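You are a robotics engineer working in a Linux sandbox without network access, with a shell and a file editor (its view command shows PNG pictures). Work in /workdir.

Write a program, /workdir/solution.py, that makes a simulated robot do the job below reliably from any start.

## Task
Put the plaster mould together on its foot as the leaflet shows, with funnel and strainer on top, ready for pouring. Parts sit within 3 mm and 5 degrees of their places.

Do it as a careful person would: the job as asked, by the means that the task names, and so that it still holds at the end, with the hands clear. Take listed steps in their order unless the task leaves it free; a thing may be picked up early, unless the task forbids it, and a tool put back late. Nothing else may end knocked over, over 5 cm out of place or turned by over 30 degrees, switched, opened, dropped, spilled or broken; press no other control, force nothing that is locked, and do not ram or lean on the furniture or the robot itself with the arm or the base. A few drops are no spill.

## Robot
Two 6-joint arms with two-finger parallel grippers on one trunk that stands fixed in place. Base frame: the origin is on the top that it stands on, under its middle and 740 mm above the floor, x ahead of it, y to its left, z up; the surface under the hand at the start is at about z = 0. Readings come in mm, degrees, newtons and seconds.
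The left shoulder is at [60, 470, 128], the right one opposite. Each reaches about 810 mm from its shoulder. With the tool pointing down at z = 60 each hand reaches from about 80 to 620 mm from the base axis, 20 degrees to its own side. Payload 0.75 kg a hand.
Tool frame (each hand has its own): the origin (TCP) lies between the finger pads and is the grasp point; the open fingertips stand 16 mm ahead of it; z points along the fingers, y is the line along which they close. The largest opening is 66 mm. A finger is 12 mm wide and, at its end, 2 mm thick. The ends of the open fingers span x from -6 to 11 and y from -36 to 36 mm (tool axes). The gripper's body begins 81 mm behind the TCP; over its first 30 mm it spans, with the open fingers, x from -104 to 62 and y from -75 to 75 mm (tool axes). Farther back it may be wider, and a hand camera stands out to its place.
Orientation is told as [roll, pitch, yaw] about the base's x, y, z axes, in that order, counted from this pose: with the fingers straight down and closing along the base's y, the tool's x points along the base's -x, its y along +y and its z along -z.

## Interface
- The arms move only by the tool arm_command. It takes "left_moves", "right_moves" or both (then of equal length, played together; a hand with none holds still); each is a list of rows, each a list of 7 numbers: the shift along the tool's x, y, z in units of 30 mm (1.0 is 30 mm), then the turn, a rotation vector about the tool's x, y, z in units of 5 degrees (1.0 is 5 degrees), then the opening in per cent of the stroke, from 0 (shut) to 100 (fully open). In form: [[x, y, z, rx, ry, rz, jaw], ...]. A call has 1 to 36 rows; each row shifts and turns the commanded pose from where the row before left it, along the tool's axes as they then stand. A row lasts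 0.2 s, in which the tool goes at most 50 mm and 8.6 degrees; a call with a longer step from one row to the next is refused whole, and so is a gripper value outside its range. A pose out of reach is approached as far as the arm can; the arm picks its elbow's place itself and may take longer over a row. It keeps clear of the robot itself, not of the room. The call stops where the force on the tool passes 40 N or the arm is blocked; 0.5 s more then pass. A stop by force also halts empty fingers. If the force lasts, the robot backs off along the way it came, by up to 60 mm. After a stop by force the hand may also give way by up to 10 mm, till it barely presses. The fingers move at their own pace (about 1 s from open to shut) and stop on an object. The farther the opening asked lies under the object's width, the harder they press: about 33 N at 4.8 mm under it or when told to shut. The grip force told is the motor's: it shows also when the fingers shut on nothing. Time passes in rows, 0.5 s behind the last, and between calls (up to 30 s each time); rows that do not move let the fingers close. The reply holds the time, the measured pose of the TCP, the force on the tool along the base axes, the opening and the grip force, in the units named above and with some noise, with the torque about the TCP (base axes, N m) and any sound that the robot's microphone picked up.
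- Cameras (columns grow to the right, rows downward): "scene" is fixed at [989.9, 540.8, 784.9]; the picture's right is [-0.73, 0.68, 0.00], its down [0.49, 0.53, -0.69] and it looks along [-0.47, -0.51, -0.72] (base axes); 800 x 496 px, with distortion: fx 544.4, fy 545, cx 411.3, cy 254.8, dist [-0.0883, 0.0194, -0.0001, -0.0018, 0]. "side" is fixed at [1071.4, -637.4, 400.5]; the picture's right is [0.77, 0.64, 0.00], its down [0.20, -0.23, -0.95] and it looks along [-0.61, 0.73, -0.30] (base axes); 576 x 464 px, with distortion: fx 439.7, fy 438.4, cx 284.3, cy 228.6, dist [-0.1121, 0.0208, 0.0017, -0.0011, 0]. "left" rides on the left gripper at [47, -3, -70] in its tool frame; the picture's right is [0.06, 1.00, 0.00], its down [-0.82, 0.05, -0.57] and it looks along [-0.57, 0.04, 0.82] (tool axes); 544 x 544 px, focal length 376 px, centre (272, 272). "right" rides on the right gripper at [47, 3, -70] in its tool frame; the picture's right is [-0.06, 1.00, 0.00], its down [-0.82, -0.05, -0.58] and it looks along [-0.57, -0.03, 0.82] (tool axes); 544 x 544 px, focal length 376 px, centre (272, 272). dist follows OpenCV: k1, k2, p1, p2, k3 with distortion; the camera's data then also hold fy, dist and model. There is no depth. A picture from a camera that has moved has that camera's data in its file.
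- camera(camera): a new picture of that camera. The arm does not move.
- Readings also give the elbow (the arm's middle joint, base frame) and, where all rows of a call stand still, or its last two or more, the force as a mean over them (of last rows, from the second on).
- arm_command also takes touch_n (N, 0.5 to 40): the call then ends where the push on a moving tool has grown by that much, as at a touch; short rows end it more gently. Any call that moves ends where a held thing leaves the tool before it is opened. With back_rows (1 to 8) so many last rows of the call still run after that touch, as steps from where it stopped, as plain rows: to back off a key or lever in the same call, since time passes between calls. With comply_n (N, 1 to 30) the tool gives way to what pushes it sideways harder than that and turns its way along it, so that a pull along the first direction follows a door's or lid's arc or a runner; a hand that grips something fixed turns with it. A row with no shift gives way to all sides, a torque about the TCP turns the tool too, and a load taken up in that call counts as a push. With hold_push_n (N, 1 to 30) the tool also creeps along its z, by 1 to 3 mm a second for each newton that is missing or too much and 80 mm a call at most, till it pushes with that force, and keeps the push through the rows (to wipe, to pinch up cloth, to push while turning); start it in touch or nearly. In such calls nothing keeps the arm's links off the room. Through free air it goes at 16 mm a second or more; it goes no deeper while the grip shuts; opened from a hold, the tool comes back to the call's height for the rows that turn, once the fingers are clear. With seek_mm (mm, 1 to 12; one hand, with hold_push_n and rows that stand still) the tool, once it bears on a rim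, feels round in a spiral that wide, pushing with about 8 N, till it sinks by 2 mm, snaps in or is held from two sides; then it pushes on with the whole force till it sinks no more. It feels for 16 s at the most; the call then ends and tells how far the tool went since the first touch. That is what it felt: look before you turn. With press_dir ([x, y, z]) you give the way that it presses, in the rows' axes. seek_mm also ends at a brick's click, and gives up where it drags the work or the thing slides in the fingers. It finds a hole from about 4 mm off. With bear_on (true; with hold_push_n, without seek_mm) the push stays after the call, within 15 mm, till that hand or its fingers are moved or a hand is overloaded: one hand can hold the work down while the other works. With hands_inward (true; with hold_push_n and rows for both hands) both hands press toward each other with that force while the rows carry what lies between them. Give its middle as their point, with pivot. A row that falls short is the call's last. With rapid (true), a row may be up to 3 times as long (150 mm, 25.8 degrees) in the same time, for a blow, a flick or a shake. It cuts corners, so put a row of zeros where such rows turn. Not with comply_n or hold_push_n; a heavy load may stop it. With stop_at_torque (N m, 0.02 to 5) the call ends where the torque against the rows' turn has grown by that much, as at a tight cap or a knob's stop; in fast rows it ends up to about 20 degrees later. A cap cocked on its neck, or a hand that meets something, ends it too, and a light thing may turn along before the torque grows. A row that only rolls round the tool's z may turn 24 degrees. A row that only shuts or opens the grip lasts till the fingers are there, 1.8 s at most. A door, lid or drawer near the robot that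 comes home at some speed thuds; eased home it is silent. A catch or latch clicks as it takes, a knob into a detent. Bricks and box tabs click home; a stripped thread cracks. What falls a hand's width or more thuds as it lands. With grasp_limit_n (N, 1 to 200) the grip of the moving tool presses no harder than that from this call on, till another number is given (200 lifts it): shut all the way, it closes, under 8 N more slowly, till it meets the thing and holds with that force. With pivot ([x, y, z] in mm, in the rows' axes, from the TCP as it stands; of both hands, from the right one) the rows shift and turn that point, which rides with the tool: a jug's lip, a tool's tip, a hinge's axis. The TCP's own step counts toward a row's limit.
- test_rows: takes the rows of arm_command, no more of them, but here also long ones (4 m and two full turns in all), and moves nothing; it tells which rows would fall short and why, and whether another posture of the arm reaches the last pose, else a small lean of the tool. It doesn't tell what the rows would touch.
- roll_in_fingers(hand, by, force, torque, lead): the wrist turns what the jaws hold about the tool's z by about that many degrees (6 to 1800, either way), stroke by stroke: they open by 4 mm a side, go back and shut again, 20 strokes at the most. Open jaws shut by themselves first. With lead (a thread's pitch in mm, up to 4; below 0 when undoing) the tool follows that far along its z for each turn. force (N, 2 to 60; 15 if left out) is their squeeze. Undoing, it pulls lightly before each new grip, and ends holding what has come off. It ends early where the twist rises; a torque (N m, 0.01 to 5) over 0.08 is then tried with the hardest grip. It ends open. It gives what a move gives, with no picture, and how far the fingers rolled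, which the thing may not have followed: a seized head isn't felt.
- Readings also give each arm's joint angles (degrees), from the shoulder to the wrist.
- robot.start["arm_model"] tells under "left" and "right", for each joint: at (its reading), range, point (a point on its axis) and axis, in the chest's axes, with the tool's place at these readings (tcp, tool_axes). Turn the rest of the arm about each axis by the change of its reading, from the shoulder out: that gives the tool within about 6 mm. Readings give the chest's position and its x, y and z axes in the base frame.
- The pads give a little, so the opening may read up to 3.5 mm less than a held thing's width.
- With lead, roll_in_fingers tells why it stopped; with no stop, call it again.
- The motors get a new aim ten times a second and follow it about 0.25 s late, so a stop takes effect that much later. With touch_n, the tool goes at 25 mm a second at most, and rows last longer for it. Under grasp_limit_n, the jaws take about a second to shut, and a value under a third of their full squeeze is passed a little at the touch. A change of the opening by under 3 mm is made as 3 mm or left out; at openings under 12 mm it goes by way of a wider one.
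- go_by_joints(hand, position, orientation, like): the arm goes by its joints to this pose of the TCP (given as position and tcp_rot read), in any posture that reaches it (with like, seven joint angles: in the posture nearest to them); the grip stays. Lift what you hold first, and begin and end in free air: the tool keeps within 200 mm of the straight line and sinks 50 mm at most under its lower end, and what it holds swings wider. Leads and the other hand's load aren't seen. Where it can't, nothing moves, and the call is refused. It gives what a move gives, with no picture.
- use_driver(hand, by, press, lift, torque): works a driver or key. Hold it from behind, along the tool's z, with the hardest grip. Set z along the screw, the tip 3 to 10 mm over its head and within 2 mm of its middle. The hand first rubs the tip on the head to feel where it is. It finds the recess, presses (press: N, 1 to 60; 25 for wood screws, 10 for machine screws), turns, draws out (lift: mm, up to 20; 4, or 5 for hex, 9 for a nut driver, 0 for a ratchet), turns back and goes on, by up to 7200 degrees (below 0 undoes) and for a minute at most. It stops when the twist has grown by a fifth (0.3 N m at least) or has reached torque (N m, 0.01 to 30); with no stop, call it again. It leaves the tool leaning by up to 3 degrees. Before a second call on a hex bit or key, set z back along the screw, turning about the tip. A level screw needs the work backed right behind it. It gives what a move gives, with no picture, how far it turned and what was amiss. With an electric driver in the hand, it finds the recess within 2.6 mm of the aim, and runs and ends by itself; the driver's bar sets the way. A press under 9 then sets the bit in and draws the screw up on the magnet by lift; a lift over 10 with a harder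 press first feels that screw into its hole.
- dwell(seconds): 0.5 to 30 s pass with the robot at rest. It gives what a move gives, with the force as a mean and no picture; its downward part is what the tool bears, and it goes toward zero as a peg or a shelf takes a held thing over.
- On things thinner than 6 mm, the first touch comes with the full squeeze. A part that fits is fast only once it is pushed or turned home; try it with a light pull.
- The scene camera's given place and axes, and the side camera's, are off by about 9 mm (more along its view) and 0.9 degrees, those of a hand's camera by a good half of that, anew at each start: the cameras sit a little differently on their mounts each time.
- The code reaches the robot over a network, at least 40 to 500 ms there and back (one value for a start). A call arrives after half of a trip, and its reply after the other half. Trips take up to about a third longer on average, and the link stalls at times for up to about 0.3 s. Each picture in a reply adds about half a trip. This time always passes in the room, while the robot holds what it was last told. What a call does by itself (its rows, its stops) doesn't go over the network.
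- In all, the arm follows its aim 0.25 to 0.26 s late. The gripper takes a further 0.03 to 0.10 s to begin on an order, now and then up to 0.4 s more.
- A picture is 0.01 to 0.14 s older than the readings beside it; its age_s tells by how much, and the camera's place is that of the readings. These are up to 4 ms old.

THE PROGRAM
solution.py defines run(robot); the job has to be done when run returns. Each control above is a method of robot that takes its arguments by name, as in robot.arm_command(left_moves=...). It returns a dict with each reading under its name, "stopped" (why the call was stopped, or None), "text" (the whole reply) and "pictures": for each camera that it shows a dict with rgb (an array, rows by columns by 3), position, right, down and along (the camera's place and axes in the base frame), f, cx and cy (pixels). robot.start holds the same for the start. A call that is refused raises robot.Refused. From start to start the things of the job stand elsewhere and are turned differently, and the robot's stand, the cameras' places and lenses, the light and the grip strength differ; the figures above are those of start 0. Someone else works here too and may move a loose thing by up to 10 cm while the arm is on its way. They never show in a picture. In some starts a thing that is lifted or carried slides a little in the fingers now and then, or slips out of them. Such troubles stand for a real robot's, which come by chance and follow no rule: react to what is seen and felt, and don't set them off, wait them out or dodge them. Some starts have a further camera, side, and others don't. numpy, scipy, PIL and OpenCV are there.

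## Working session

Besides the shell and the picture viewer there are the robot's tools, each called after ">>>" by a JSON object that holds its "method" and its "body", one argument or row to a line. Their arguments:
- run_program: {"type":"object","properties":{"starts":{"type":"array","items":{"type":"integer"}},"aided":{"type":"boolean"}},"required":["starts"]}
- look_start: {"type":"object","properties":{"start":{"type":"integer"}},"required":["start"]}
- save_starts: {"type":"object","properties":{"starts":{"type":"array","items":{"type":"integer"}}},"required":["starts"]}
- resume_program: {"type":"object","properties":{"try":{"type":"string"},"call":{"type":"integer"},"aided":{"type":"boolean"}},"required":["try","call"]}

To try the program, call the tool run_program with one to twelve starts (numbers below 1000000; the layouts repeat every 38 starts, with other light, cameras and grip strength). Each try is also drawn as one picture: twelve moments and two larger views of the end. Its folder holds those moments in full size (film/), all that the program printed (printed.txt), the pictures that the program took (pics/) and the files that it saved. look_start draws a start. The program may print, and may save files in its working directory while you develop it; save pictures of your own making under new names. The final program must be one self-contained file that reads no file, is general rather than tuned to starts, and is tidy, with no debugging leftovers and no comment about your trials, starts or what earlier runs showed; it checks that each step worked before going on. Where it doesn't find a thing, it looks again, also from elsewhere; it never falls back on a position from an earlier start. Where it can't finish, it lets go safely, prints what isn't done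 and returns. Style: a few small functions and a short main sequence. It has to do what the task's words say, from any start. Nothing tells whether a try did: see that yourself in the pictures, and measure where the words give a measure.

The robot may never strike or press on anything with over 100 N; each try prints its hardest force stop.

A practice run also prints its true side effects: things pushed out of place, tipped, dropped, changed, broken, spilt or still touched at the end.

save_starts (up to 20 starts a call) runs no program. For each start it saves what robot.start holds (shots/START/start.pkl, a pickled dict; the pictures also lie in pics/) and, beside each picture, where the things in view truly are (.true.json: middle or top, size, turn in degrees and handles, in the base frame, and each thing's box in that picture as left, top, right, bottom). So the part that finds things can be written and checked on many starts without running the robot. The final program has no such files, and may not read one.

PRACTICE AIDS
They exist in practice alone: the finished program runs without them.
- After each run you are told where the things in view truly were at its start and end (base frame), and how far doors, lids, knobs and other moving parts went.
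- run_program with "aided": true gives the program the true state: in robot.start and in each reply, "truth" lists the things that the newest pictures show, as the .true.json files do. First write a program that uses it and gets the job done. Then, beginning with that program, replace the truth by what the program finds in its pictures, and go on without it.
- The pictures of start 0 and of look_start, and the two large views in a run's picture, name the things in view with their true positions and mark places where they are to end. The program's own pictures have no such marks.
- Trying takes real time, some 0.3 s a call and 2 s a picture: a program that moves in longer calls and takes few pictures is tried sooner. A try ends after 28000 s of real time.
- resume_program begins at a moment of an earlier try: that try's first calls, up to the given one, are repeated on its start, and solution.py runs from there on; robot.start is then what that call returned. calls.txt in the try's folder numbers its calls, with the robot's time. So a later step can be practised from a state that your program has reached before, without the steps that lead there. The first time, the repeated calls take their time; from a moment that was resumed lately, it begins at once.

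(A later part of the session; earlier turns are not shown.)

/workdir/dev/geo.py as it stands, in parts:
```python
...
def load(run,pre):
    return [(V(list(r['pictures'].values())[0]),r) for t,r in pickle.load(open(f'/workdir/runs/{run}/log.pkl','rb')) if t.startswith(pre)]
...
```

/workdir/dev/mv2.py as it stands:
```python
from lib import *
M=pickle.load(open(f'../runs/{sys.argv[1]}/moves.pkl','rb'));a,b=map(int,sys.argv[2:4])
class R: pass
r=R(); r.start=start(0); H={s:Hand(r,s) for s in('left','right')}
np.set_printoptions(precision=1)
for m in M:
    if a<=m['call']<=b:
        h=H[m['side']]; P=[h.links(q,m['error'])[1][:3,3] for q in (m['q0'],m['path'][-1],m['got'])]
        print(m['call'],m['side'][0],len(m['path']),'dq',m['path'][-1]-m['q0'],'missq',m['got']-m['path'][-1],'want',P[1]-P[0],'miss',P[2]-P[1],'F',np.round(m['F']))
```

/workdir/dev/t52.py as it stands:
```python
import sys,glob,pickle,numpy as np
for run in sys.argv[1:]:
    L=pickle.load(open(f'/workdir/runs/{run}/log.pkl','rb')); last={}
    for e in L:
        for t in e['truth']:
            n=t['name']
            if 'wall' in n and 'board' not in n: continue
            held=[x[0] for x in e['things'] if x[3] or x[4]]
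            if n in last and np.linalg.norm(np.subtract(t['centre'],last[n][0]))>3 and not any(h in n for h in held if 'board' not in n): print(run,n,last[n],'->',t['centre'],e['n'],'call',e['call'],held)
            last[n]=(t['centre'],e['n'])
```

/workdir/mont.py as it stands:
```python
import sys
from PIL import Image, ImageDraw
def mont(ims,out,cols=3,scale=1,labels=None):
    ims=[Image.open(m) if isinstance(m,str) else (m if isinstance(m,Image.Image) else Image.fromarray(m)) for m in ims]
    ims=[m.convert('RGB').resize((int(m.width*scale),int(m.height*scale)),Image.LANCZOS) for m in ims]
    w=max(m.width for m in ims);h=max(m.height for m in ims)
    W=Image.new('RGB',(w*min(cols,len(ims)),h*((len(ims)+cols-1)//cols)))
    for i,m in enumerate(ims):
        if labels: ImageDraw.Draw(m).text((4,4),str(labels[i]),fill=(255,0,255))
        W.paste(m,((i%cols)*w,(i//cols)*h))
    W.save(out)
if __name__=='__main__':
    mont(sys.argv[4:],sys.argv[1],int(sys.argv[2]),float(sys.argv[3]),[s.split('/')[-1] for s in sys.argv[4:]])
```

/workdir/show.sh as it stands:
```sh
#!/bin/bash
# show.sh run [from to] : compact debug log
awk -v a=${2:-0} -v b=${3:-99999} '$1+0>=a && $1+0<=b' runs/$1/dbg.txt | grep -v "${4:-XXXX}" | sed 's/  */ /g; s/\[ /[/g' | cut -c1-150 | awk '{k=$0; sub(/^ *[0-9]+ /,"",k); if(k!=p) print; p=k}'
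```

View /workdir/v/m.png

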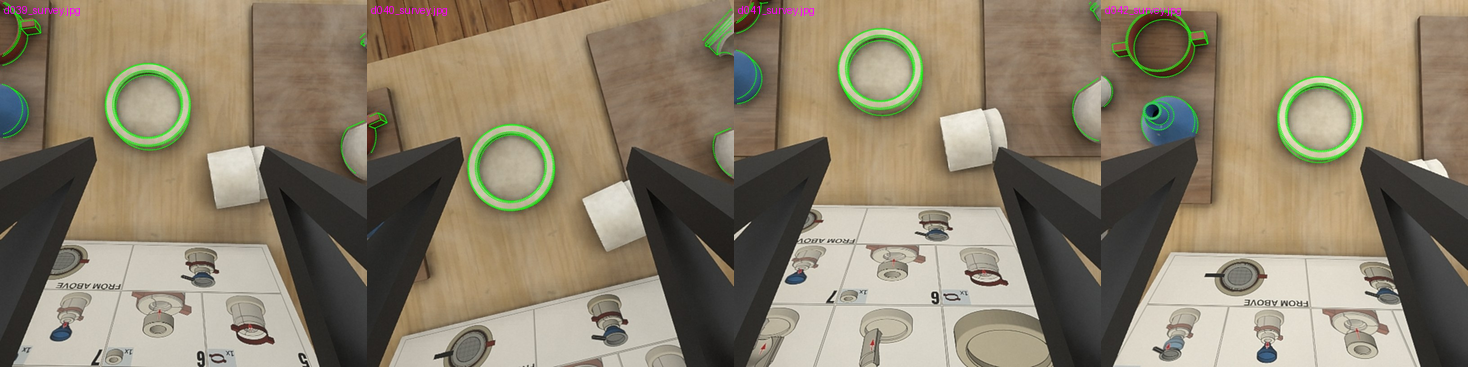

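```bash
cd /workdir && python dev/t52.py 032_start216 2>&1 | tail -12 | cut -c1-170; echo; grep -n "TROUBLE\|INJECT" runs/032_start215/dbg.txt | head -8 | cut -c1-140; python dev/t52.py 032_start215 | tail -8 | cut -c1-170
```

```text
21:   78 INJECT plan ['wall', 'funnel']
48:  158 INJECT drop wall [466.  -71.1  32.6] yaw -119.2 tilt 0.2
49:  158 TROUBLE injected: the held thing left the tool call 60
170:  535 INJECT drop funnel [465.6 -71.  145. ] yaw 15.0 tilt 0.4
171:  535 TROUBLE injected: the held thing left the tool call 238
194:  628 TROUBLE the funnel is not in the fingers call 273
209:  702 TROUBLE the funnel is not in the fingers call 299
240:  925 TROUBLE no funnel is to be found call 366
032_start215 pinned tube sponge ([440.0, -15.0, -358.0], 93) -> [440.0, 255.0, -358.0] 94 call 258 []
032_start215 pinned tube sponge ([440.0, 255.0, -358.0], 94) -> [440.0, -15.0, -358.0] 94 call 258 []
032_start215 pinned rose ([440.0, 405.0, -366.0], 72) -> [440.0, 330.0, -366.0] 94 call 258 []
032_start215 pinned tube sponge ([440.0, -15.0, -358.0], 94) -> [440.0, 255.0, -358.0] 95 call 260 []
032_start215 pinned tube sponge ([440.0, 255.0, -358.0], 95) -> [440.0, -15.0, -358.0] 95 call 260 []
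032_start215 pinned tube sponge ([440.0, -15.0, -358.0], 95) -> [440.0, 255.0, -358.0] 96 call 263 ['funnel']
032_start215 pinned tube sponge ([440.0, 255.0, -358.0], 96) -> [440.0, -15.0, -358.0] 96 call 263 ['funnel']
032_start215 slip funnel ([472.0, -58.0, 192.0], 105) -> [471.0, -61.0, 146.0] 106 call 305 []
```

```bash
cd /workdir && grep -n "TROUBLE\|INJECT\|SHOVE\|SOUND\|STOPPED" runs/032_start220/dbg.txt | head -24 | cut -c1-160; python dev/t52.py 032_start220 | tail -22 | cut -c1-170
```

```text
20:   74 INJECT plan ['wall', 'strainer']
49:  194 INJECT drop wall [392.8 -44.2  46.8] yaw 164.7 tilt 2.4
50:  194 TROUBLE injected: the held thing left the tool call 71
68:  252 SHOVE from [437.8 -64.5  26.8] -23.737838853367986 [ 37.9 -56.7  -0.    0.   -0.  -57.1]
81:  298 SHOVE from [ 473.6 -110.5   22.1] -52.0523477889911 [ 89.4  17.2   0.    0.    0.  -41.8]
94:  334 SHOVE from [538.8 -90.3  19.3] -93.96021515366155 [44.4  0.7  0.   0.  -0.   6.4]
107:  360 SHOVE from [563.6 -88.5  18.6] -88.38348714755142 [45.1 -2.3  0.   0.  -0.  -6.4]
120:  391 SHOVE from [591.7 -90.3  18.3] -95.67825434381584 [44.6 -0.2  0.   0.  -0.   6.4]
133:  426 SHOVE from [617.3 -87.6  18.3] -89.89898623577265 [44.5  4.4  0.   0.  -0.   6.4]
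146:  465 SHOVE from [642.1 -84.6  17.8] -87.60663434360767 [42.4 13.4  0.  -0.  -0.  19.8]
158:  492 TROUBLE the wall is not where it was call 180
207:  660 TROUBLE no grip takes the wall to its place call 251
221:  704 SOUND heard: thud
222:  706 SHOVE from [662.9 -77.9  20.8] -72.030371679956 [43.1 11.2  0.  -0.  -0.  -6.4]
250:  953 TROUBLE no wall is to be found call 331
280: 1321 TROUBLE no wall is to be found call 399
032_start220 relief tile ([455.0, -193.0, -233.0], 71) -> [446.0, -38.0, -231.0] 72 call 239 ['wall']
032_start220 relief tile ([446.0, -38.0, -231.0], 72) -> [455.0, -193.0, -233.0] 72 call 239 ['wall']
032_start220 relief tile ([455.0, -193.0, -233.0], 72) -> [446.0, -38.0, -231.0] 73 call 242 ['wall']
032_start220 relief tile ([446.0, -38.0, -231.0], 73) -> [455.0, -193.0, -233.0] 73 call 242 ['wall']
032_start220 relief tile ([455.0, -193.0, -233.0], 73) -> [446.0, -38.0, -231.0] 74 call 244 ['wall']
032_start220 relief tile ([446.0, -38.0, -231.0], 74) -> [455.0, -193.0, -233.0] 74 call 244 ['wall']
032_start220 relief tile ([455.0, -193.0, -233.0], 74) -> [446.0, -38.0, -231.0] 75 call 247 []
032_start220 relief tile ([446.0, -38.0, -231.0], 75) -> [455.0, -193.0, -233.0] 75 call 247 []
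032_start220 relief tile ([455.0, -193.0, -233.0], 75) -> [446.0, -38.0, -231.0] 76 call 249 []
032_start220 relief tile ([446.0, -38.0, -231.0], 76) -> [455.0, -193.0, -233.0] 76 call 249 []
032_start220 relief tile ([455.0, -193.0, -233.0], 76) -> [446.0, -38.0, -231.0] 77 call 251 []
032_start220 relief tile ([446.0, -38.0, -231.0], 77) -> [455.0, -193.0, -233.0] 77 call 251 []
032_start220 relief tile ([455.0, -193.0, -233.0], 77) -> [446.0, -38.0, -231.0] 78 call 256 []
032_start220 relief tile ([446.0, -38.0, -231.0], 79) -> [455.0, -193.0, -233.0] 79 call 259 []
032_start220 relief tile ([455.0, -193.0, -233.0], 79) -> [447.0, -311.0, -233.0] 79 call 259 []
032_start220 relief tile ([447.0, -311.0, -233.0], 79) -> [446.0, -38.0, -231.0] 80 call 261 []
032_start220 relief tile ([446.0, -38.0, -231.0], 80) -> [455.0, -193.0, -233.0] 80 call 261 []
032_start220 relief tile ([455.0, -193.0, -233.0], 80) -> [447.0, -311.0, -233.0] 80 call 261 []
032_start220 relief tile ([447.0, -311.0, -233.0], 80) -> [446.0, -38.0, -231.0] 81 call 264 []
032_start220 relief tile ([446.0, -38.0, -231.0], 81) -> [455.0, -193.0, -233.0] 81 call 264 []
032_start220 relief tile ([455.0, -193.0, -233.0], 81) -> [447.0, -311.0, -233.0] 81 call 264 []
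032_start220 relief tile ([447.0, -311.0, -233.0], 81) -> [446.0, -38.0, -231.0] 82 call 269 []
```

```bash
cd /workdir && cat dev/t52.py; ./show.sh 032_start220 194 495 " at \|jaw\|survey\| sight\|foot \|funnel\|hoop\|collar\|strainer" | cut -c1-130 | head -50; ls runs/032_start220/*.jpg | sed -n 18,70p | xargs -n1 basename | tr '\n' ' '
```

```text
import sys,glob,pickle,numpy as np
for run in sys.argv[1:]:
    L=pickle.load(open(f'/workdir/runs/{run}/log.pkl','rb')); last={}
    for e in L:
        for t in e['truth']:
            n=t['name']
            if 'wall' in n and 'board' not in n: continue
            held=[x[0] for x in e['things'] if x[3] or x[4]]
            if n in last and np.linalg.norm(np.subtract(t['centre'],last[n][0]))>3 and not any(h in n for h in held if 'board' not in n): print(run,n,last[n],'->',t['centre'],e['n'],'call',e['call'],held)
            last[n]=(t['centre'],e['n'])
 194 INJECT drop wall [392.8 -44.2 46.8] yaw 164.7 tilt 2.4
 194 TROUBLE injected: the held thing left the tool call 71
 214 wall [552. -393.3 8.4] yaw 80.1 tilt 0.1 0.77 est-true [-2.6 3.9 -1.8] yaw 1.1 truetilt 0
 214 wall [395. -45.1 -1.6] yaw -112.0 tilt 90.2 0.66 est-true [-1.3 3.9 3.1] yaw 121.0 truetilt 90
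 214 PLAN wall shove right cost 6.21 grip az -0 lean 75 goal [468.9 -74.9 -1.6] yaw -169.3 tilt 90.2 call 79
 252 SHOVE from [437.8 -64.5 26.8] -23.737838853367986 [37.9 -56.7 -0. 0. -0. -57.1]
 267 wall [552. -393.3 8.4] yaw 80.1 tilt 0.1 0.77 est-true [15.4 24.9 -1.8] yaw 0.1 truetilt 0
 267 wall [430.7 -85.5 -7.5] yaw 37.2 tilt 90.2 0.82 est-true [0.7 0.4 -2.8] yaw -61.8 truetilt 90
 267 PLAN wall shove right cost 14.74 grip az 64 lean 90 goal [547.9 -46.2 -7.5] yaw -4.7 tilt 90.2 call 99
 298 SHOVE from [473.6 -110.5 22.1] -52.0523477889911 [89.4 17.2 0. 0. 0. -41.8]
 309 wall [552. -393.3 8.4] yaw 80.1 tilt 0.1 0.77 est-true [15.4 24.9 -1.8] yaw 0.1 truetilt 0
 309 wall [530.9 -51.6 -15.6] yaw 77.9 tilt 88.3 0.84 est-true [0.7 0.6 -6.3] yaw 20.9 truetilt 89
 309 PLAN wall shove right cost 11.23 grip az 66 lean 90 goal [571.1 -52. -15.6] yaw 84.4 tilt 88.3 call 115
 334 SHOVE from [538.8 -90.3 19.3] -93.96021515366155 [44.4 0.7 0. 0. -0. 6.4]
 338 wall [552. -393.3 8.4] yaw 80.1 tilt 0.1 0.77 est-true [15.4 24.9 -1.8] yaw 0.1 truetilt 0
 338 wall [552.2 -48.9 -15.7] yaw 86.3 tilt 89.0 0.84 est-true [-0.9 -0.4 -6.9] yaw 24.3 truetilt 89
 338 PLAN wall shove right cost 11.99 grip az 66 lean 90 goal [601.9 -50.3 -15.7] yaw 79.9 tilt 89.0 call 127
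 360 SHOVE from [563.6 -88.5 18.6] -88.38348714755142 [45.1 -2.3 0. 0. -0. -6.4]
 364 wall [552. -393.3 8.4] yaw 80.1 tilt 0.1 0.77 est-true [15.4 24.9 -1.8] yaw 0.1 truetilt 0
 364 wall [584.5 -49.7 -17.2] yaw 69.5 tilt 87.6 0.84 est-true [-1.4 -0.1 -7.3] yaw 13.5 truetilt 89
 364 PLAN wall shove right cost 14.58 grip az 64 lean 90 goal [624.6 -50.9 -17.2] yaw 76.0 tilt 87.6 call 138
 391 SHOVE from [591.7 -90.3 18.3] -95.67825434381584 [44.6 -0.2 0. 0. -0. 6.4]
 401 wall [552. -393.3 8.4] yaw 80.1 tilt 0.1 0.77 est-true [15.4 24.9 -1.8] yaw 0.1 truetilt 0
 401 wall [606. -46.4 -17.4] yaw 59.8 tilt 88.8 0.81 est-true [-1.4 -0.7 -8.4] yaw -2.2 truetilt 89
 401 PLAN wall shove right cost 16.24 grip az 64 lean 90 goal [646.1 -43.5 -17.4] yaw 66.2 tilt 88.8 call 150
 426 SHOVE from [617.3 -87.6 18.3] -89.89898623577265 [44.5 4.4 0. 0. -0. 6.4]
 436 wall [552. -393.3 8.4] yaw 80.1 tilt 0.1 0.77 est-true [15.4 24.9 -1.8] yaw 0.1 truetilt 0
 436 wall [629.3 -43.4 -17.3] yaw 72.3 tilt 88.7 0.81 est-true [-0.6 -0.7 -8.3] yaw 8.3 truetilt 89
 436 PLAN wall shove right cost 19.46 grip az 64 lean 90 goal [658.6 -36.7 -17.3] yaw 92.2 tilt 88.7 call 162
 465 SHOVE from [642.1 -84.6 17.8] -87.60663434360767 [42.4 13.4 0. -0. -0. 19.8]
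 475 wall [552. -393.3 8.4] yaw 80.1 tilt 0.1 0.77 est-true [15.4 24.9 -1.8] yaw 0.1 truetilt 0
 475 wall [642. -36. -17.1] yaw 91.3 tilt 88.9 0.85 est-true [-0.1 -0.5 -8.2] yaw 12.3 truetilt 89
 475 PLAN none wall [642. -36. -17.1] yaw 91.3 tilt 88.9
 475 PLAN wall table right cost 2.43 grip az -7 lean 0 goal [388.6 -47.7 0. ] yaw 165.0 tilt 0.0 call 177
 492 TROUBLE the wall is not where it was call 180
d018_sight.jpg d019_sight.jpg d020_measure.jpg d021_measure.jpg d022_sight.jpg d023_sight.jpg d024_sight.jpg d025_sight.jpg d026_survey.jpg d027_sight.jpg d028_sight.jpg d029_sight.jpg d030_sight.jpg d031_survey.jpg d032_sight.jpg d033_sight.jpg d034_sight.jpg d035_survey.jpg d036_sight.jpg d037_sight.jpg d038_sight.jpg d039_survey.jpg d040_sight.jpg d041_sight.jpg d042_sight.jpg d043_survey.jpg d044_sight.jpg d045_sight.jpg d046_sight.jpg d047_survey.jpg d048_sight.jpg d049_sight.jpg d050_sight.jpg d051_survey.jpg d052_sight.jpg d053_sight.jpg d054_sight.jpg d055_survey.jpg d056_sight.jpg d057_survey.jpg d058_sight.jpg d059_sight.jpg d060_sight.jpg d061_sight.jpg d062_sight.jpg d063_sight.jpg d064_sight.jpg d065_sight.jpg d066_sight.jpg d067_locate.jpg d068_sight.jpg d069_sight.jpg d070_sight.jpg 
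```

```bash
cd /workdir && R=runs/032_start220; python mont.py v/m.png 4 0.45 $R/d026_survey.jpg $R/d027_sight.jpg $R/d030_sight.jpg $R/d031_survey.jpg $R/d035_survey.jpg $R/d039_survey.jpg $R/d043_survey.jpg $R/d055_survey.jpg; python - <<'E'
import pickle
L=pickle.load(open('runs/032_start220/log.pkl','rb'))
for e in L[24:36]:
    print(e['n'],e['call'],e['error'].round(1),[(t['name'][6:],t['centre'],t['yaw']) for t in e['truth'] if t['name'] in('mould foot',)])
E
cd dev; python mv2.py 032_start220 79 96 | cut -c1-220
```

```text
25 69 [-0.1 -0.2  0.8 -2.2 -1.4  0.2 -8.7 -2.1  1.6] [('foot', [470.0, 40.0, 15.0], 90.0)]
26 79 [-0.1 -0.2  0.8 -2.2 -1.4  0.2 -8.7 -2.1  1.6] [('foot', [470.0, 40.0, 15.0], 90.0)]
27 82 [ -0.3  -0.1   0.4  -2.3  -1.1   0.4 -11.2  -0.7   0.5] [('foot', [470.0, 40.0, 15.0], 90.0)]
28 85 [ -0.3  -0.1   0.4  -2.3  -1.1   0.4 -11.2  -0.7   0.5] [('foot', [470.0, 40.0, 15.0], 90.0)]
29 89 [ -0.3  -0.1   0.4  -2.3  -1.1   0.4 -11.2  -0.7   0.5] [('foot', [470.0, 40.0, 15.0], 90.0)]
30 91 [ -0.3  -0.1   0.4  -2.3  -1.1   0.4 -11.2  -0.7   0.5] [('foot', [470.0, 40.0, 15.0], 90.0)]
31 99 [ -0.3  -0.1   0.4  -2.3  -1.1   0.4 -11.2  -0.7   0.5] [('foot', [490.0, 49.0, 15.0], 104.0)]
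32 102 [ -0.3  -0.1   0.5  -1.9  -0.5   0.2 -12.2  -1.6   1.1] [('foot', [490.0, 49.0, 15.0], 104.0)]
33 106 [ -0.3  -0.1   0.5  -1.9  -0.5   0.2 -12.2  -1.6   1.1] [('foot', [490.0, 49.0, 15.0], 104.0)]
34 110 [ -0.3  -0.1   0.5  -1.9  -0.5   0.2 -12.2  -1.6   1.1] [('foot', [490.0, 49.0, 15.0], 104.0)]
35 115 [ -0.3  -0.1   0.5  -1.9  -0.5   0.2 -12.2  -1.6   1.1] [('foot', [490.0, 49.0, 15.0], 104.0)]
36 117 [ -0.2  -0.2   0.7  -1.7  -0.2   0.1 -12.6  -1.8   1.3] [('foot', [490.0, 49.0, 15.0], 104.0)]
81 r 54 dq [-26.7  18.6  10.4  53.5 -11.8 187.8] missq [ 0.1  0.3  0.3 -0.3  0.  -0.2] want [  72.3  -12.9 -257.7] miss [-1.5 -0.9 -4.5] F [-6. -4. -0.]
83 r 4 dq [-0.2  0.   3.   2.  -4.  -2.2] missq [-0.1  0.1 -0.4 -0.1  0.1  0.2] want [ -2.    4.5 -14. ] miss [1.3 0.2 1.2] F [4. 4. 3.]
84 r 3 dq [ 0.1 -0.1  0.4  0.1 -0.1 -0.2] missq [-0.1  0.  -0.3 -0.1  0.3  0.1] want [-1.3 -0.2 -1.2] miss [ 1.  -0.2  1.2] F [-2. -1. -3.]
86 r 5 dq [ 0.9  1.   3.2  0.4 -4.6 -0.8] missq [ 0.1 -0.1 -0.4 -0.1  0.6  0.7] want [ -6.5   5.4 -25.9] miss [-1.   0.3  2.4] F [1. 0. 6.]
87 r 3 dq [-0.1  0.1  0.4  0.1 -0.6 -0.7] missq [ 0.2 -0.1  0.4  0.2 -0.1  0.5] want [ 1.  -0.3 -2.4] miss [-2.8  0.9 -0.6] F [6. 8. 4.]
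88 r 3 dq [-0.2  0.1 -0.4 -0.2  0.1 -0.5] missq [ 0.2 -0.   0.1 -0.2  0.   0.1] want [ 2.8 -0.9  0.6] miss [-1.5  0.5 -0.5] F [-12. -10.  -0.]
90 r 3 dq [-0.2 -0.3  0.5  0.  -0.8  0.1] missq [ 0.1 -0.  -0.  -0.1  0.2  0. ] want [ 2.  -0.4  0.2] miss [-0.9  0.3  0.5] F [12. 14. -2.]
92 r 3 dq [-0.3 -0.   0.2  0.3 -0.3 -0.5] missq [ 0.1 -0.2  0.4  0.1 -0.2  0.2] want [ 2.2 -0.9 -0.5] miss [-1.6  0.6  0.4] F [0. 2. 1.]
93 r 3 dq [-0.1  0.2 -0.4 -0.1  0.2 -0.2] missq [ 0.1  0.1 -0.4  0.1  0.2 -0. ] want [ 1.6 -0.6 -0.4] miss [-0.2  1.4  1.1] F [-9. -7.  4.]
94 r 3 dq [-0.1 -0.1  0.4 -0.1 -0.2  0. ] missq [ 0.   0.2 -0.3  0.2  0.1  0.2] want [ 0.2 -1.4 -1.1] miss [-0.   1.1  0.3] F [11. 13. -1.]
95 r 30 dq [ -5.   -1.7   3.2  -6.3 -15.3  52.1] missq [ 0.5 -0.1  0.2  0.2 -0.3  0. ] want [ 81.2 -24.1  -0.3] miss [-3.7  4.3  0.3] F [ 2.  5. -4.]
96 r 7 dq [-0.9 -5.   0.7 -0.3  4.4  0.1] missq [-0.3  0.1  0.4  0.3 -0.4 -0.5] want [ -2.9 -13.2  42.9] miss [ 1.3 -1.6 -2.8] F [ 8.  8. -2.]
```

View /workdir/v/m.png

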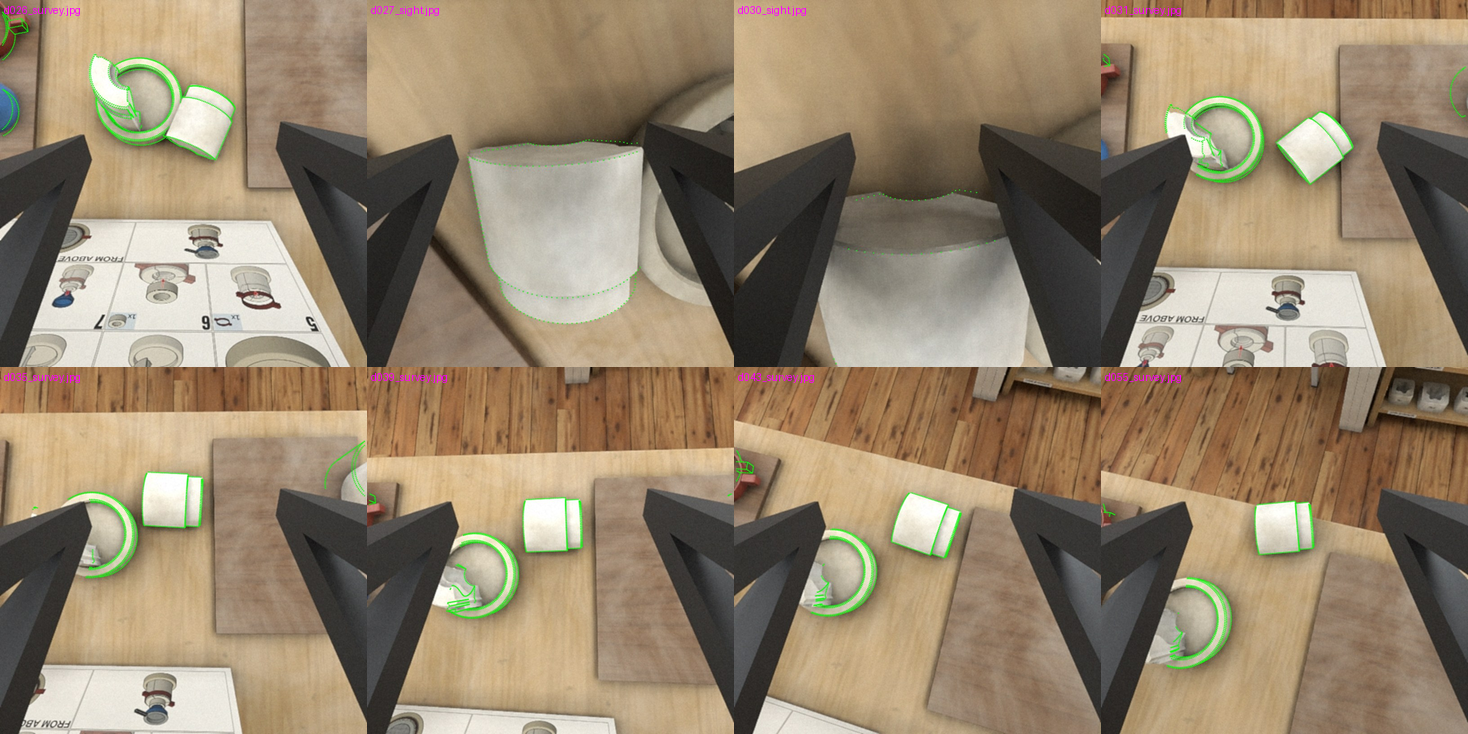

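```bash
cd /workdir && grep -n "TROUBLE\|INJECT" runs/032_start212/dbg.txt | head -7 | cut -c1-120; ./show.sh 032_start212 0 9999 " at \|jaw\|foot \|funnel \|hoop \|collar \|strainer " | awk '/INJECT drop wall/{f=1} f' | head -36 | cut -c1-140;  echo; ./show.sh 032_start215 535 1100 " at \|foot \|hoop \|collar \|strainer \|survey" | head -50 | cut -c1-140
```

```text
22:   95 INJECT plan ['wall', 'collar']
25:  103 TROUBLE stopped in row 30 (right hand): the held thing left the tool call 29
47:  162 TROUBLE stopped in row 36 (right hand): the held thing left the tool call 46
49:  166 INJECT drop wall [ 470.7 -104.6  162.6] yaw 18.4 tilt 88.8
50:  166 TROUBLE injected: the held thing left the tool call 48
52:  169 TROUBLE the wall is not in the fingers call 49
67:  217 TROUBLE the wall is not where it was call 60
 166 INJECT drop wall [470.7 -104.6 162.6] yaw 18.4 tilt 88.8
 166 TROUBLE injected: the held thing left the tool call 48
 166 PLAN wall air right cost 8.03 grip az -59 lean 90 goal [470. -103.2 230. ] yaw 20.0 tilt 90.0 call 48
 169 TROUBLE the wall is not in the fingers call 49
 184 survey 17 right [-0. -0.6 0.4 0.4 0.7 1.6 0.9 0.6 -1.4] ['foot', 'funnel', 'strainer', 'collar', 'hoop', 'wall', 'wall', 'wall']
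 184 wall [401.6 -379.9 8.4] yaw 111.3 tilt 0.1 0.64 est-true [-2.8 1.9 -1.7] yaw 1.3 truetilt 0
 184 wall [528.4 -389.1 8.9] yaw -122.9 tilt 0.0 0.80 est-true [-1.1 5.6 -1.2] yaw 1.1 truetilt 0
 184 wall [508.5 -106.7 1.7] yaw -118.4 tilt 88.8 0.60 est-true [-1.6 3.7 6.7] yaw -135.4 truetilt 90
 184 PLAN wall air right cost 15.35 grip az -4 lean 149 goal [470. 76.8 160. ] yaw -20.0 tilt 90.0 call 55
 217 sight 18 wall 0.40 moved [-0. 0. 0. 0. -0. -0.] est-true [-1.6 3.7 6.7] yaw -135.4 truetilt 90
 217 TROUBLE the wall is not where it was call 60
 246 survey 19 right [-0. -0.5 0.4 0.3 0.7 1.6 1. 1. -1.3] ['foot', 'funnel', 'strainer', 'collar', 'hoop', 'wall', 'wall', 'wall']
 246 wall [401.6 -379.9 8.4] yaw 111.3 tilt 0.1 0.64 est-true [-2.8 1.9 -1.7] yaw 1.3 truetilt 0
 246 wall [528.4 -389.1 8.9] yaw -122.9 tilt 0.0 0.80 est-true [-1.1 5.6 -1.2] yaw 1.1 truetilt 0
 246 wall [575.4 -47. 47.4] yaw 126.1 tilt 90.7 0.56 est-true [3.3 -0.4 -5.4] yaw 109.1 truetilt 90
 246 PLAN wall air right cost 12.38 grip az 55 lean 66 goal [400. 76.8 160. ] yaw 150.0 tilt 0.0 call 66
 269 sight 20 wall 0.37 moved [0. -0. 0. -0. -0. -0.] est-true [3.3 -0.4 -5.4] yaw 109.1 truetilt 90
 269 TROUBLE the wall is not where it was call 70
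 293 survey 21 right [0. -0.5 0.4 0.3 0.7 1.7 1. 1.2 -1.2] ['foot', 'funnel', 'strainer', 'collar', 'hoop', 'wall', 'wall', 'wall']
 293 wall [401.6 -379.9 8.4] yaw 111.3 tilt 0.1 0.64 est-true [-2.8 1.9 -1.7] yaw 1.3 truetilt 0
 293 wall [528.4 -389.1 8.9] yaw -122.9 tilt 0.0 0.80 est-true [-1.1 5.6 -1.2] yaw 1.1 truetilt 0
 293 wall [570.1 -102.2 4.2] yaw -161.0 tilt 90.8 0.61 est-true [-4.2 8.4 7.6] yaw -178.0 truetilt 90
 293 PLAN wall shove right cost 9.51 grip az -64 lean 90 goal [653.4 -35.7 4.2] yaw -178.2 tilt 90.8 call 76
 307 sight 22 wall 0.26 moved [0. -0. -0. -0. 0. 0.] est-true [-4.2 8.4 7.6] yaw -178.0 truetilt 90
 307 TROUBLE the wall is not where it was call 79
 322 survey 23 right [0. -0.5 0.4 0.3 0.7 1.7 1. 1.3 -1.2] ['foot', 'funnel', 'strainer', 'collar', 'hoop', 'wall', 'wall', 'wall']
 322 wall [401.6 -379.9 8.4] yaw 111.3 tilt 0.1 0.64 est-true [-2.8 1.9 -1.7] yaw 1.3 truetilt 0
 322 wall [528.4 -389.1 8.9] yaw -122.9 tilt 0.0 0.80 est-true [-1.1 5.6 -1.2] yaw 1.1 truetilt 0
 322 wall [575.8 -46.7 46.4] yaw 140.9 tilt 89.8 0.55 est-true [3.4 -0.5 -5.7] yaw 123.9 truetilt 90
 322 PLAN wall table right cost 8.51 grip az 58 lean 54 goal [585.6 -114.8 0. ] yaw 150.0 tilt 0.0 call 84
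 345 sight 24 wall 0.34 moved [-0. -0. -0. -0. 0. 0.] est-true [3.4 -0.5 -5.7] yaw 123.9 truetilt 90
 345 TROUBLE the wall is not where it was call 88
 370 survey 25 right [0. -0.5 0.4 0.2 0.7 1.7 1.1 1.5 -1.2] ['foot', 'funnel', 'strainer', 'collar', 'hoop', 'wall', 'wall', 'wall']
 370 wall [401.6 -379.9 8.4] yaw 111.3 tilt 0.1 0.64 est-true [-2.8 1.9 -1.7] yaw 1.3 truetilt 0
 370 wall [528.4 -389.1 8.9] yaw -122.9 tilt 0.0 0.80 est-true [-1.1 5.6 -1.2] yaw 1.1 truetilt 0
 370 wall [568.9 -103.5 4.6] yaw 137.0 tilt 90.6 0.63 est-true [-4.9 7.7 8.1] yaw 120.0 truetilt 90

 535 INJECT drop funnel [465.6 -71. 145. ] yaw 15.0 tilt 0.4
 535 TROUBLE injected: the held thing left the tool call 238
 537 jaw left 66 -> 65.4
 540 jaw right 0 -> 0.0
 542 jaw right 14 -> 14.1
 579 funnel [466.3 112.8 20.2] yaw -89.5 tilt 68.9 0.71 est-true [1. 0.5 -0.4] yaw 0.0 truetilt 69
 579 PLAN funnel air left cost 6.94 grip az -180 lean 120 goal [400. 18.5 230. ] yaw -70.0 tilt 90.0 call 252
 592 sight 93 funnel 0.77 moved [-1. 2. 0.4 1.1 0. 0.2] est-true [0. 2.5 0. ] yaw 0.0 truetilt 69
 596 sight 94 funnel 0.75 moved [-0.1 0.1 -0.1 -0.1 -0. -0. ] est-true [-0.1 2.6 -0.1] yaw 0.0 truetilt 69
 598 sight 95 funnel 0.82 moved [-0. -0.2 0. -0.1 -0. -0.1] est-true [-0.1 2.5 -0.1] yaw 0.0 truetilt 69
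 601 jaw left 0 -> 25.1
 603 sight 96 funnel 0.81 moved [-1. 0.2 -0.7 1.8 0.4 1. ] est-true [0.1 1.8 -1. ] yaw 0.0 truetilt 70
 603 PLAN funnel air left cost 2.62 grip az -180 lean 120 goal [400. 18.5 230. ] yaw -70.0 tilt 90.0 call 263
 610 PLAN funnel seat right cost 0.64 grip az -131 lean 24 goal [465.7 -71.5 113.6] yaw 15.0 tilt 0.0 call 264
 619 sight 97 funnel 0.88 moved [0.8 -1.3 -1.9 -0.8 -0.3 -0.3] est-true [0. 1. -0.4] yaw 0.0 truetilt 89
 623 sight 98 funnel 0.88 moved [0.1 -0.3 -0.2 0. 0. 0. ] est-true [0.1 0.8 0.4] yaw 0.0 truetilt 89
 625 sight 99 funnel 0.78 moved [0.3 -0.2 -0.3 -0. -0. -0. ] est-true [0.4 0.5 0.1] yaw 0.0 truetilt 89
 628 jaw right 0 -> 1.5
 628 TROUBLE the funnel is not in the fingers call 273
 630 jaw left 0 -> 25.1
 630 sight 100 funnel 0.83 moved [-0.1 0.1 0.3 -0.4 -0.1 -0.1] est-true [-0.7 1.1 -0.4] yaw 0.0 truetilt 88
 633 jaw right 0 -> 1.5
 635 jaw right 16 -> 15.6
 637 PLAN funnel air left cost 2.52 grip az -180 lean 120 goal [400. -71.5 230. ] yaw -90.0 tilt 0.0 call 278
 655 PLAN funnel seat right cost 0.94 grip az 19 lean 24 goal [465.7 -71.5 113.6] yaw -135.0 tilt 0.0 call 281
 659 sight 101 funnel 0.84 moved [1. -1.2 1.5 2.1 -0.1 -0.1] est-true [-0.7 0.6 -0.4] yaw 0.0 truetilt 2
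 662 sight 102 funnel 0.86 moved [0.1 0.3 -0.8 0.1 0. 0. ] est-true [-0.7 0.9 -1.2] yaw 0.0 truetilt 2
 664 sight 103 funnel 0.89 moved [0.2 -0.1 -0.4 -0. -0. -0. ] est-true [-0.4 -0.2 -0.5] yaw 0.0 truetilt 2
 668 jaw right 0 -> 2.3
 670 jaw left 39 -> 39.1
 672 sight 104 funnel 0.95 moved [-0.4 -2.6 1.7 3.9 -0.1 -0. ] est-true [-0.3 0. -0.6] yaw 0.0 truetilt 4
 672 PLAN funnel seat right cost 0.00 grip az 19 lean 24 goal [465.7 -71.5 113.6] yaw -120.0 tilt 0.0 call 292
 702 locate 105 left [0.5 -0. -0.1 -3. -1.7 0.9 -7.8 -6.6 1.2] [0.77, 0.83, 0.68, 0.77, 0.79, 0.72]
 702 TROUBLE the funnel is not in the fingers call 299
 705 jaw left 66 -> 66.1
 708 jaw right 0 -> 1.9
 710 jaw right 16 -> 16.0
 925 TROUBLE no funnel is to be found call 366
 929 jaw left 66 -> 66.1
 931 jaw right 66 -> 66.1
 933 funnel [489.2 -74.1 115.6] yaw 142.6 tilt 22.2 0.84 est-true [10.4 -0.7 -0.8] yaw 0.0 truetilt 0
 933 PLAN funnel seat right cost 0.67 grip az -19 lean 24 goal [465.7 -71.5 113.6] yaw 150.0 tilt 0.0 call 370
 945 sight 134 funnel 0.36 moved [0. -0. 0. 0. 0. -0.] est-true [10.4 -0.7 -0.8] yaw 0.0 truetilt 0
 945 TROUBLE the funnel is not where it was call 372
 948 jaw left 66 -> 66.1
 950 jaw right 66 -> 66.1
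 953 funnel [485. -70.2 115.1] yaw -143.2 tilt 18.5 0.88 est-true [8.2 1.1 -0.7] yaw 0.0 truetilt 0
 953 PLAN funnel seat right cost 0.73 grip az -11 lean 24 goal [465.7 -71.5 113.6] yaw -105.0 tilt 0.0 call 376
 963 sight 136 funnel 0.41 moved [0. -0. 0. -0. 0. 0.] est-true [8.2 1.1 -0.7] yaw 0.0 truetilt 0
 963 TROUBLE the funnel is not where it was call 378
```

```bash
cd /workdir && cat runs/02[3-9]_*/dbg.txt runs/03*/dbg.txt | grep "jaw .* 0 ->" | awk '{print $NF}' | awk '$1<8' | sort -n | uniq -c | tr '\n' ';' | sed 's/  */ /g'; echo; cat runs/02[3-9]_*/dbg.txt runs/03*/dbg.txt | grep "   at " | sed 's/.* w //; s/ trim.*//' | awk '$1<8' | sort -n | uniq -c | tr '\n' ';' | sed 's/  */ /g'; R=runs/032_start212; python mont.py v/m.png 4 0.45 $R/d017_survey.jpg $R/d018_sight.jpg $R/d019_survey.jpg $R/d020_sight.jpg
```

```text
 52 0.0; 5 1.5; 1 1.9; 1 2.2; 1 2.3; 1 2.5; 1 2.7; 7 2.8; 1 2.9; 21 3.0; 1 3.1; 3 3.2; 1 3.4; 3 3.5; 8 3.6; 3 3.7; 11 3.8; 2 3.9; 13 4.0; 10 4.1; 5 4.2; 3 4.3; 4 4.4; 1 4.5; 2 4.6;
 9 2.4; 1 2.5; 5 2.9; 1 3.0; 4 3.2; 3 3.4; 11 3.5; 17 3.6; 16 3.7; 40 3.8; 12 3.9; 60 4.0; 23 4.1; 11 4.2;
```

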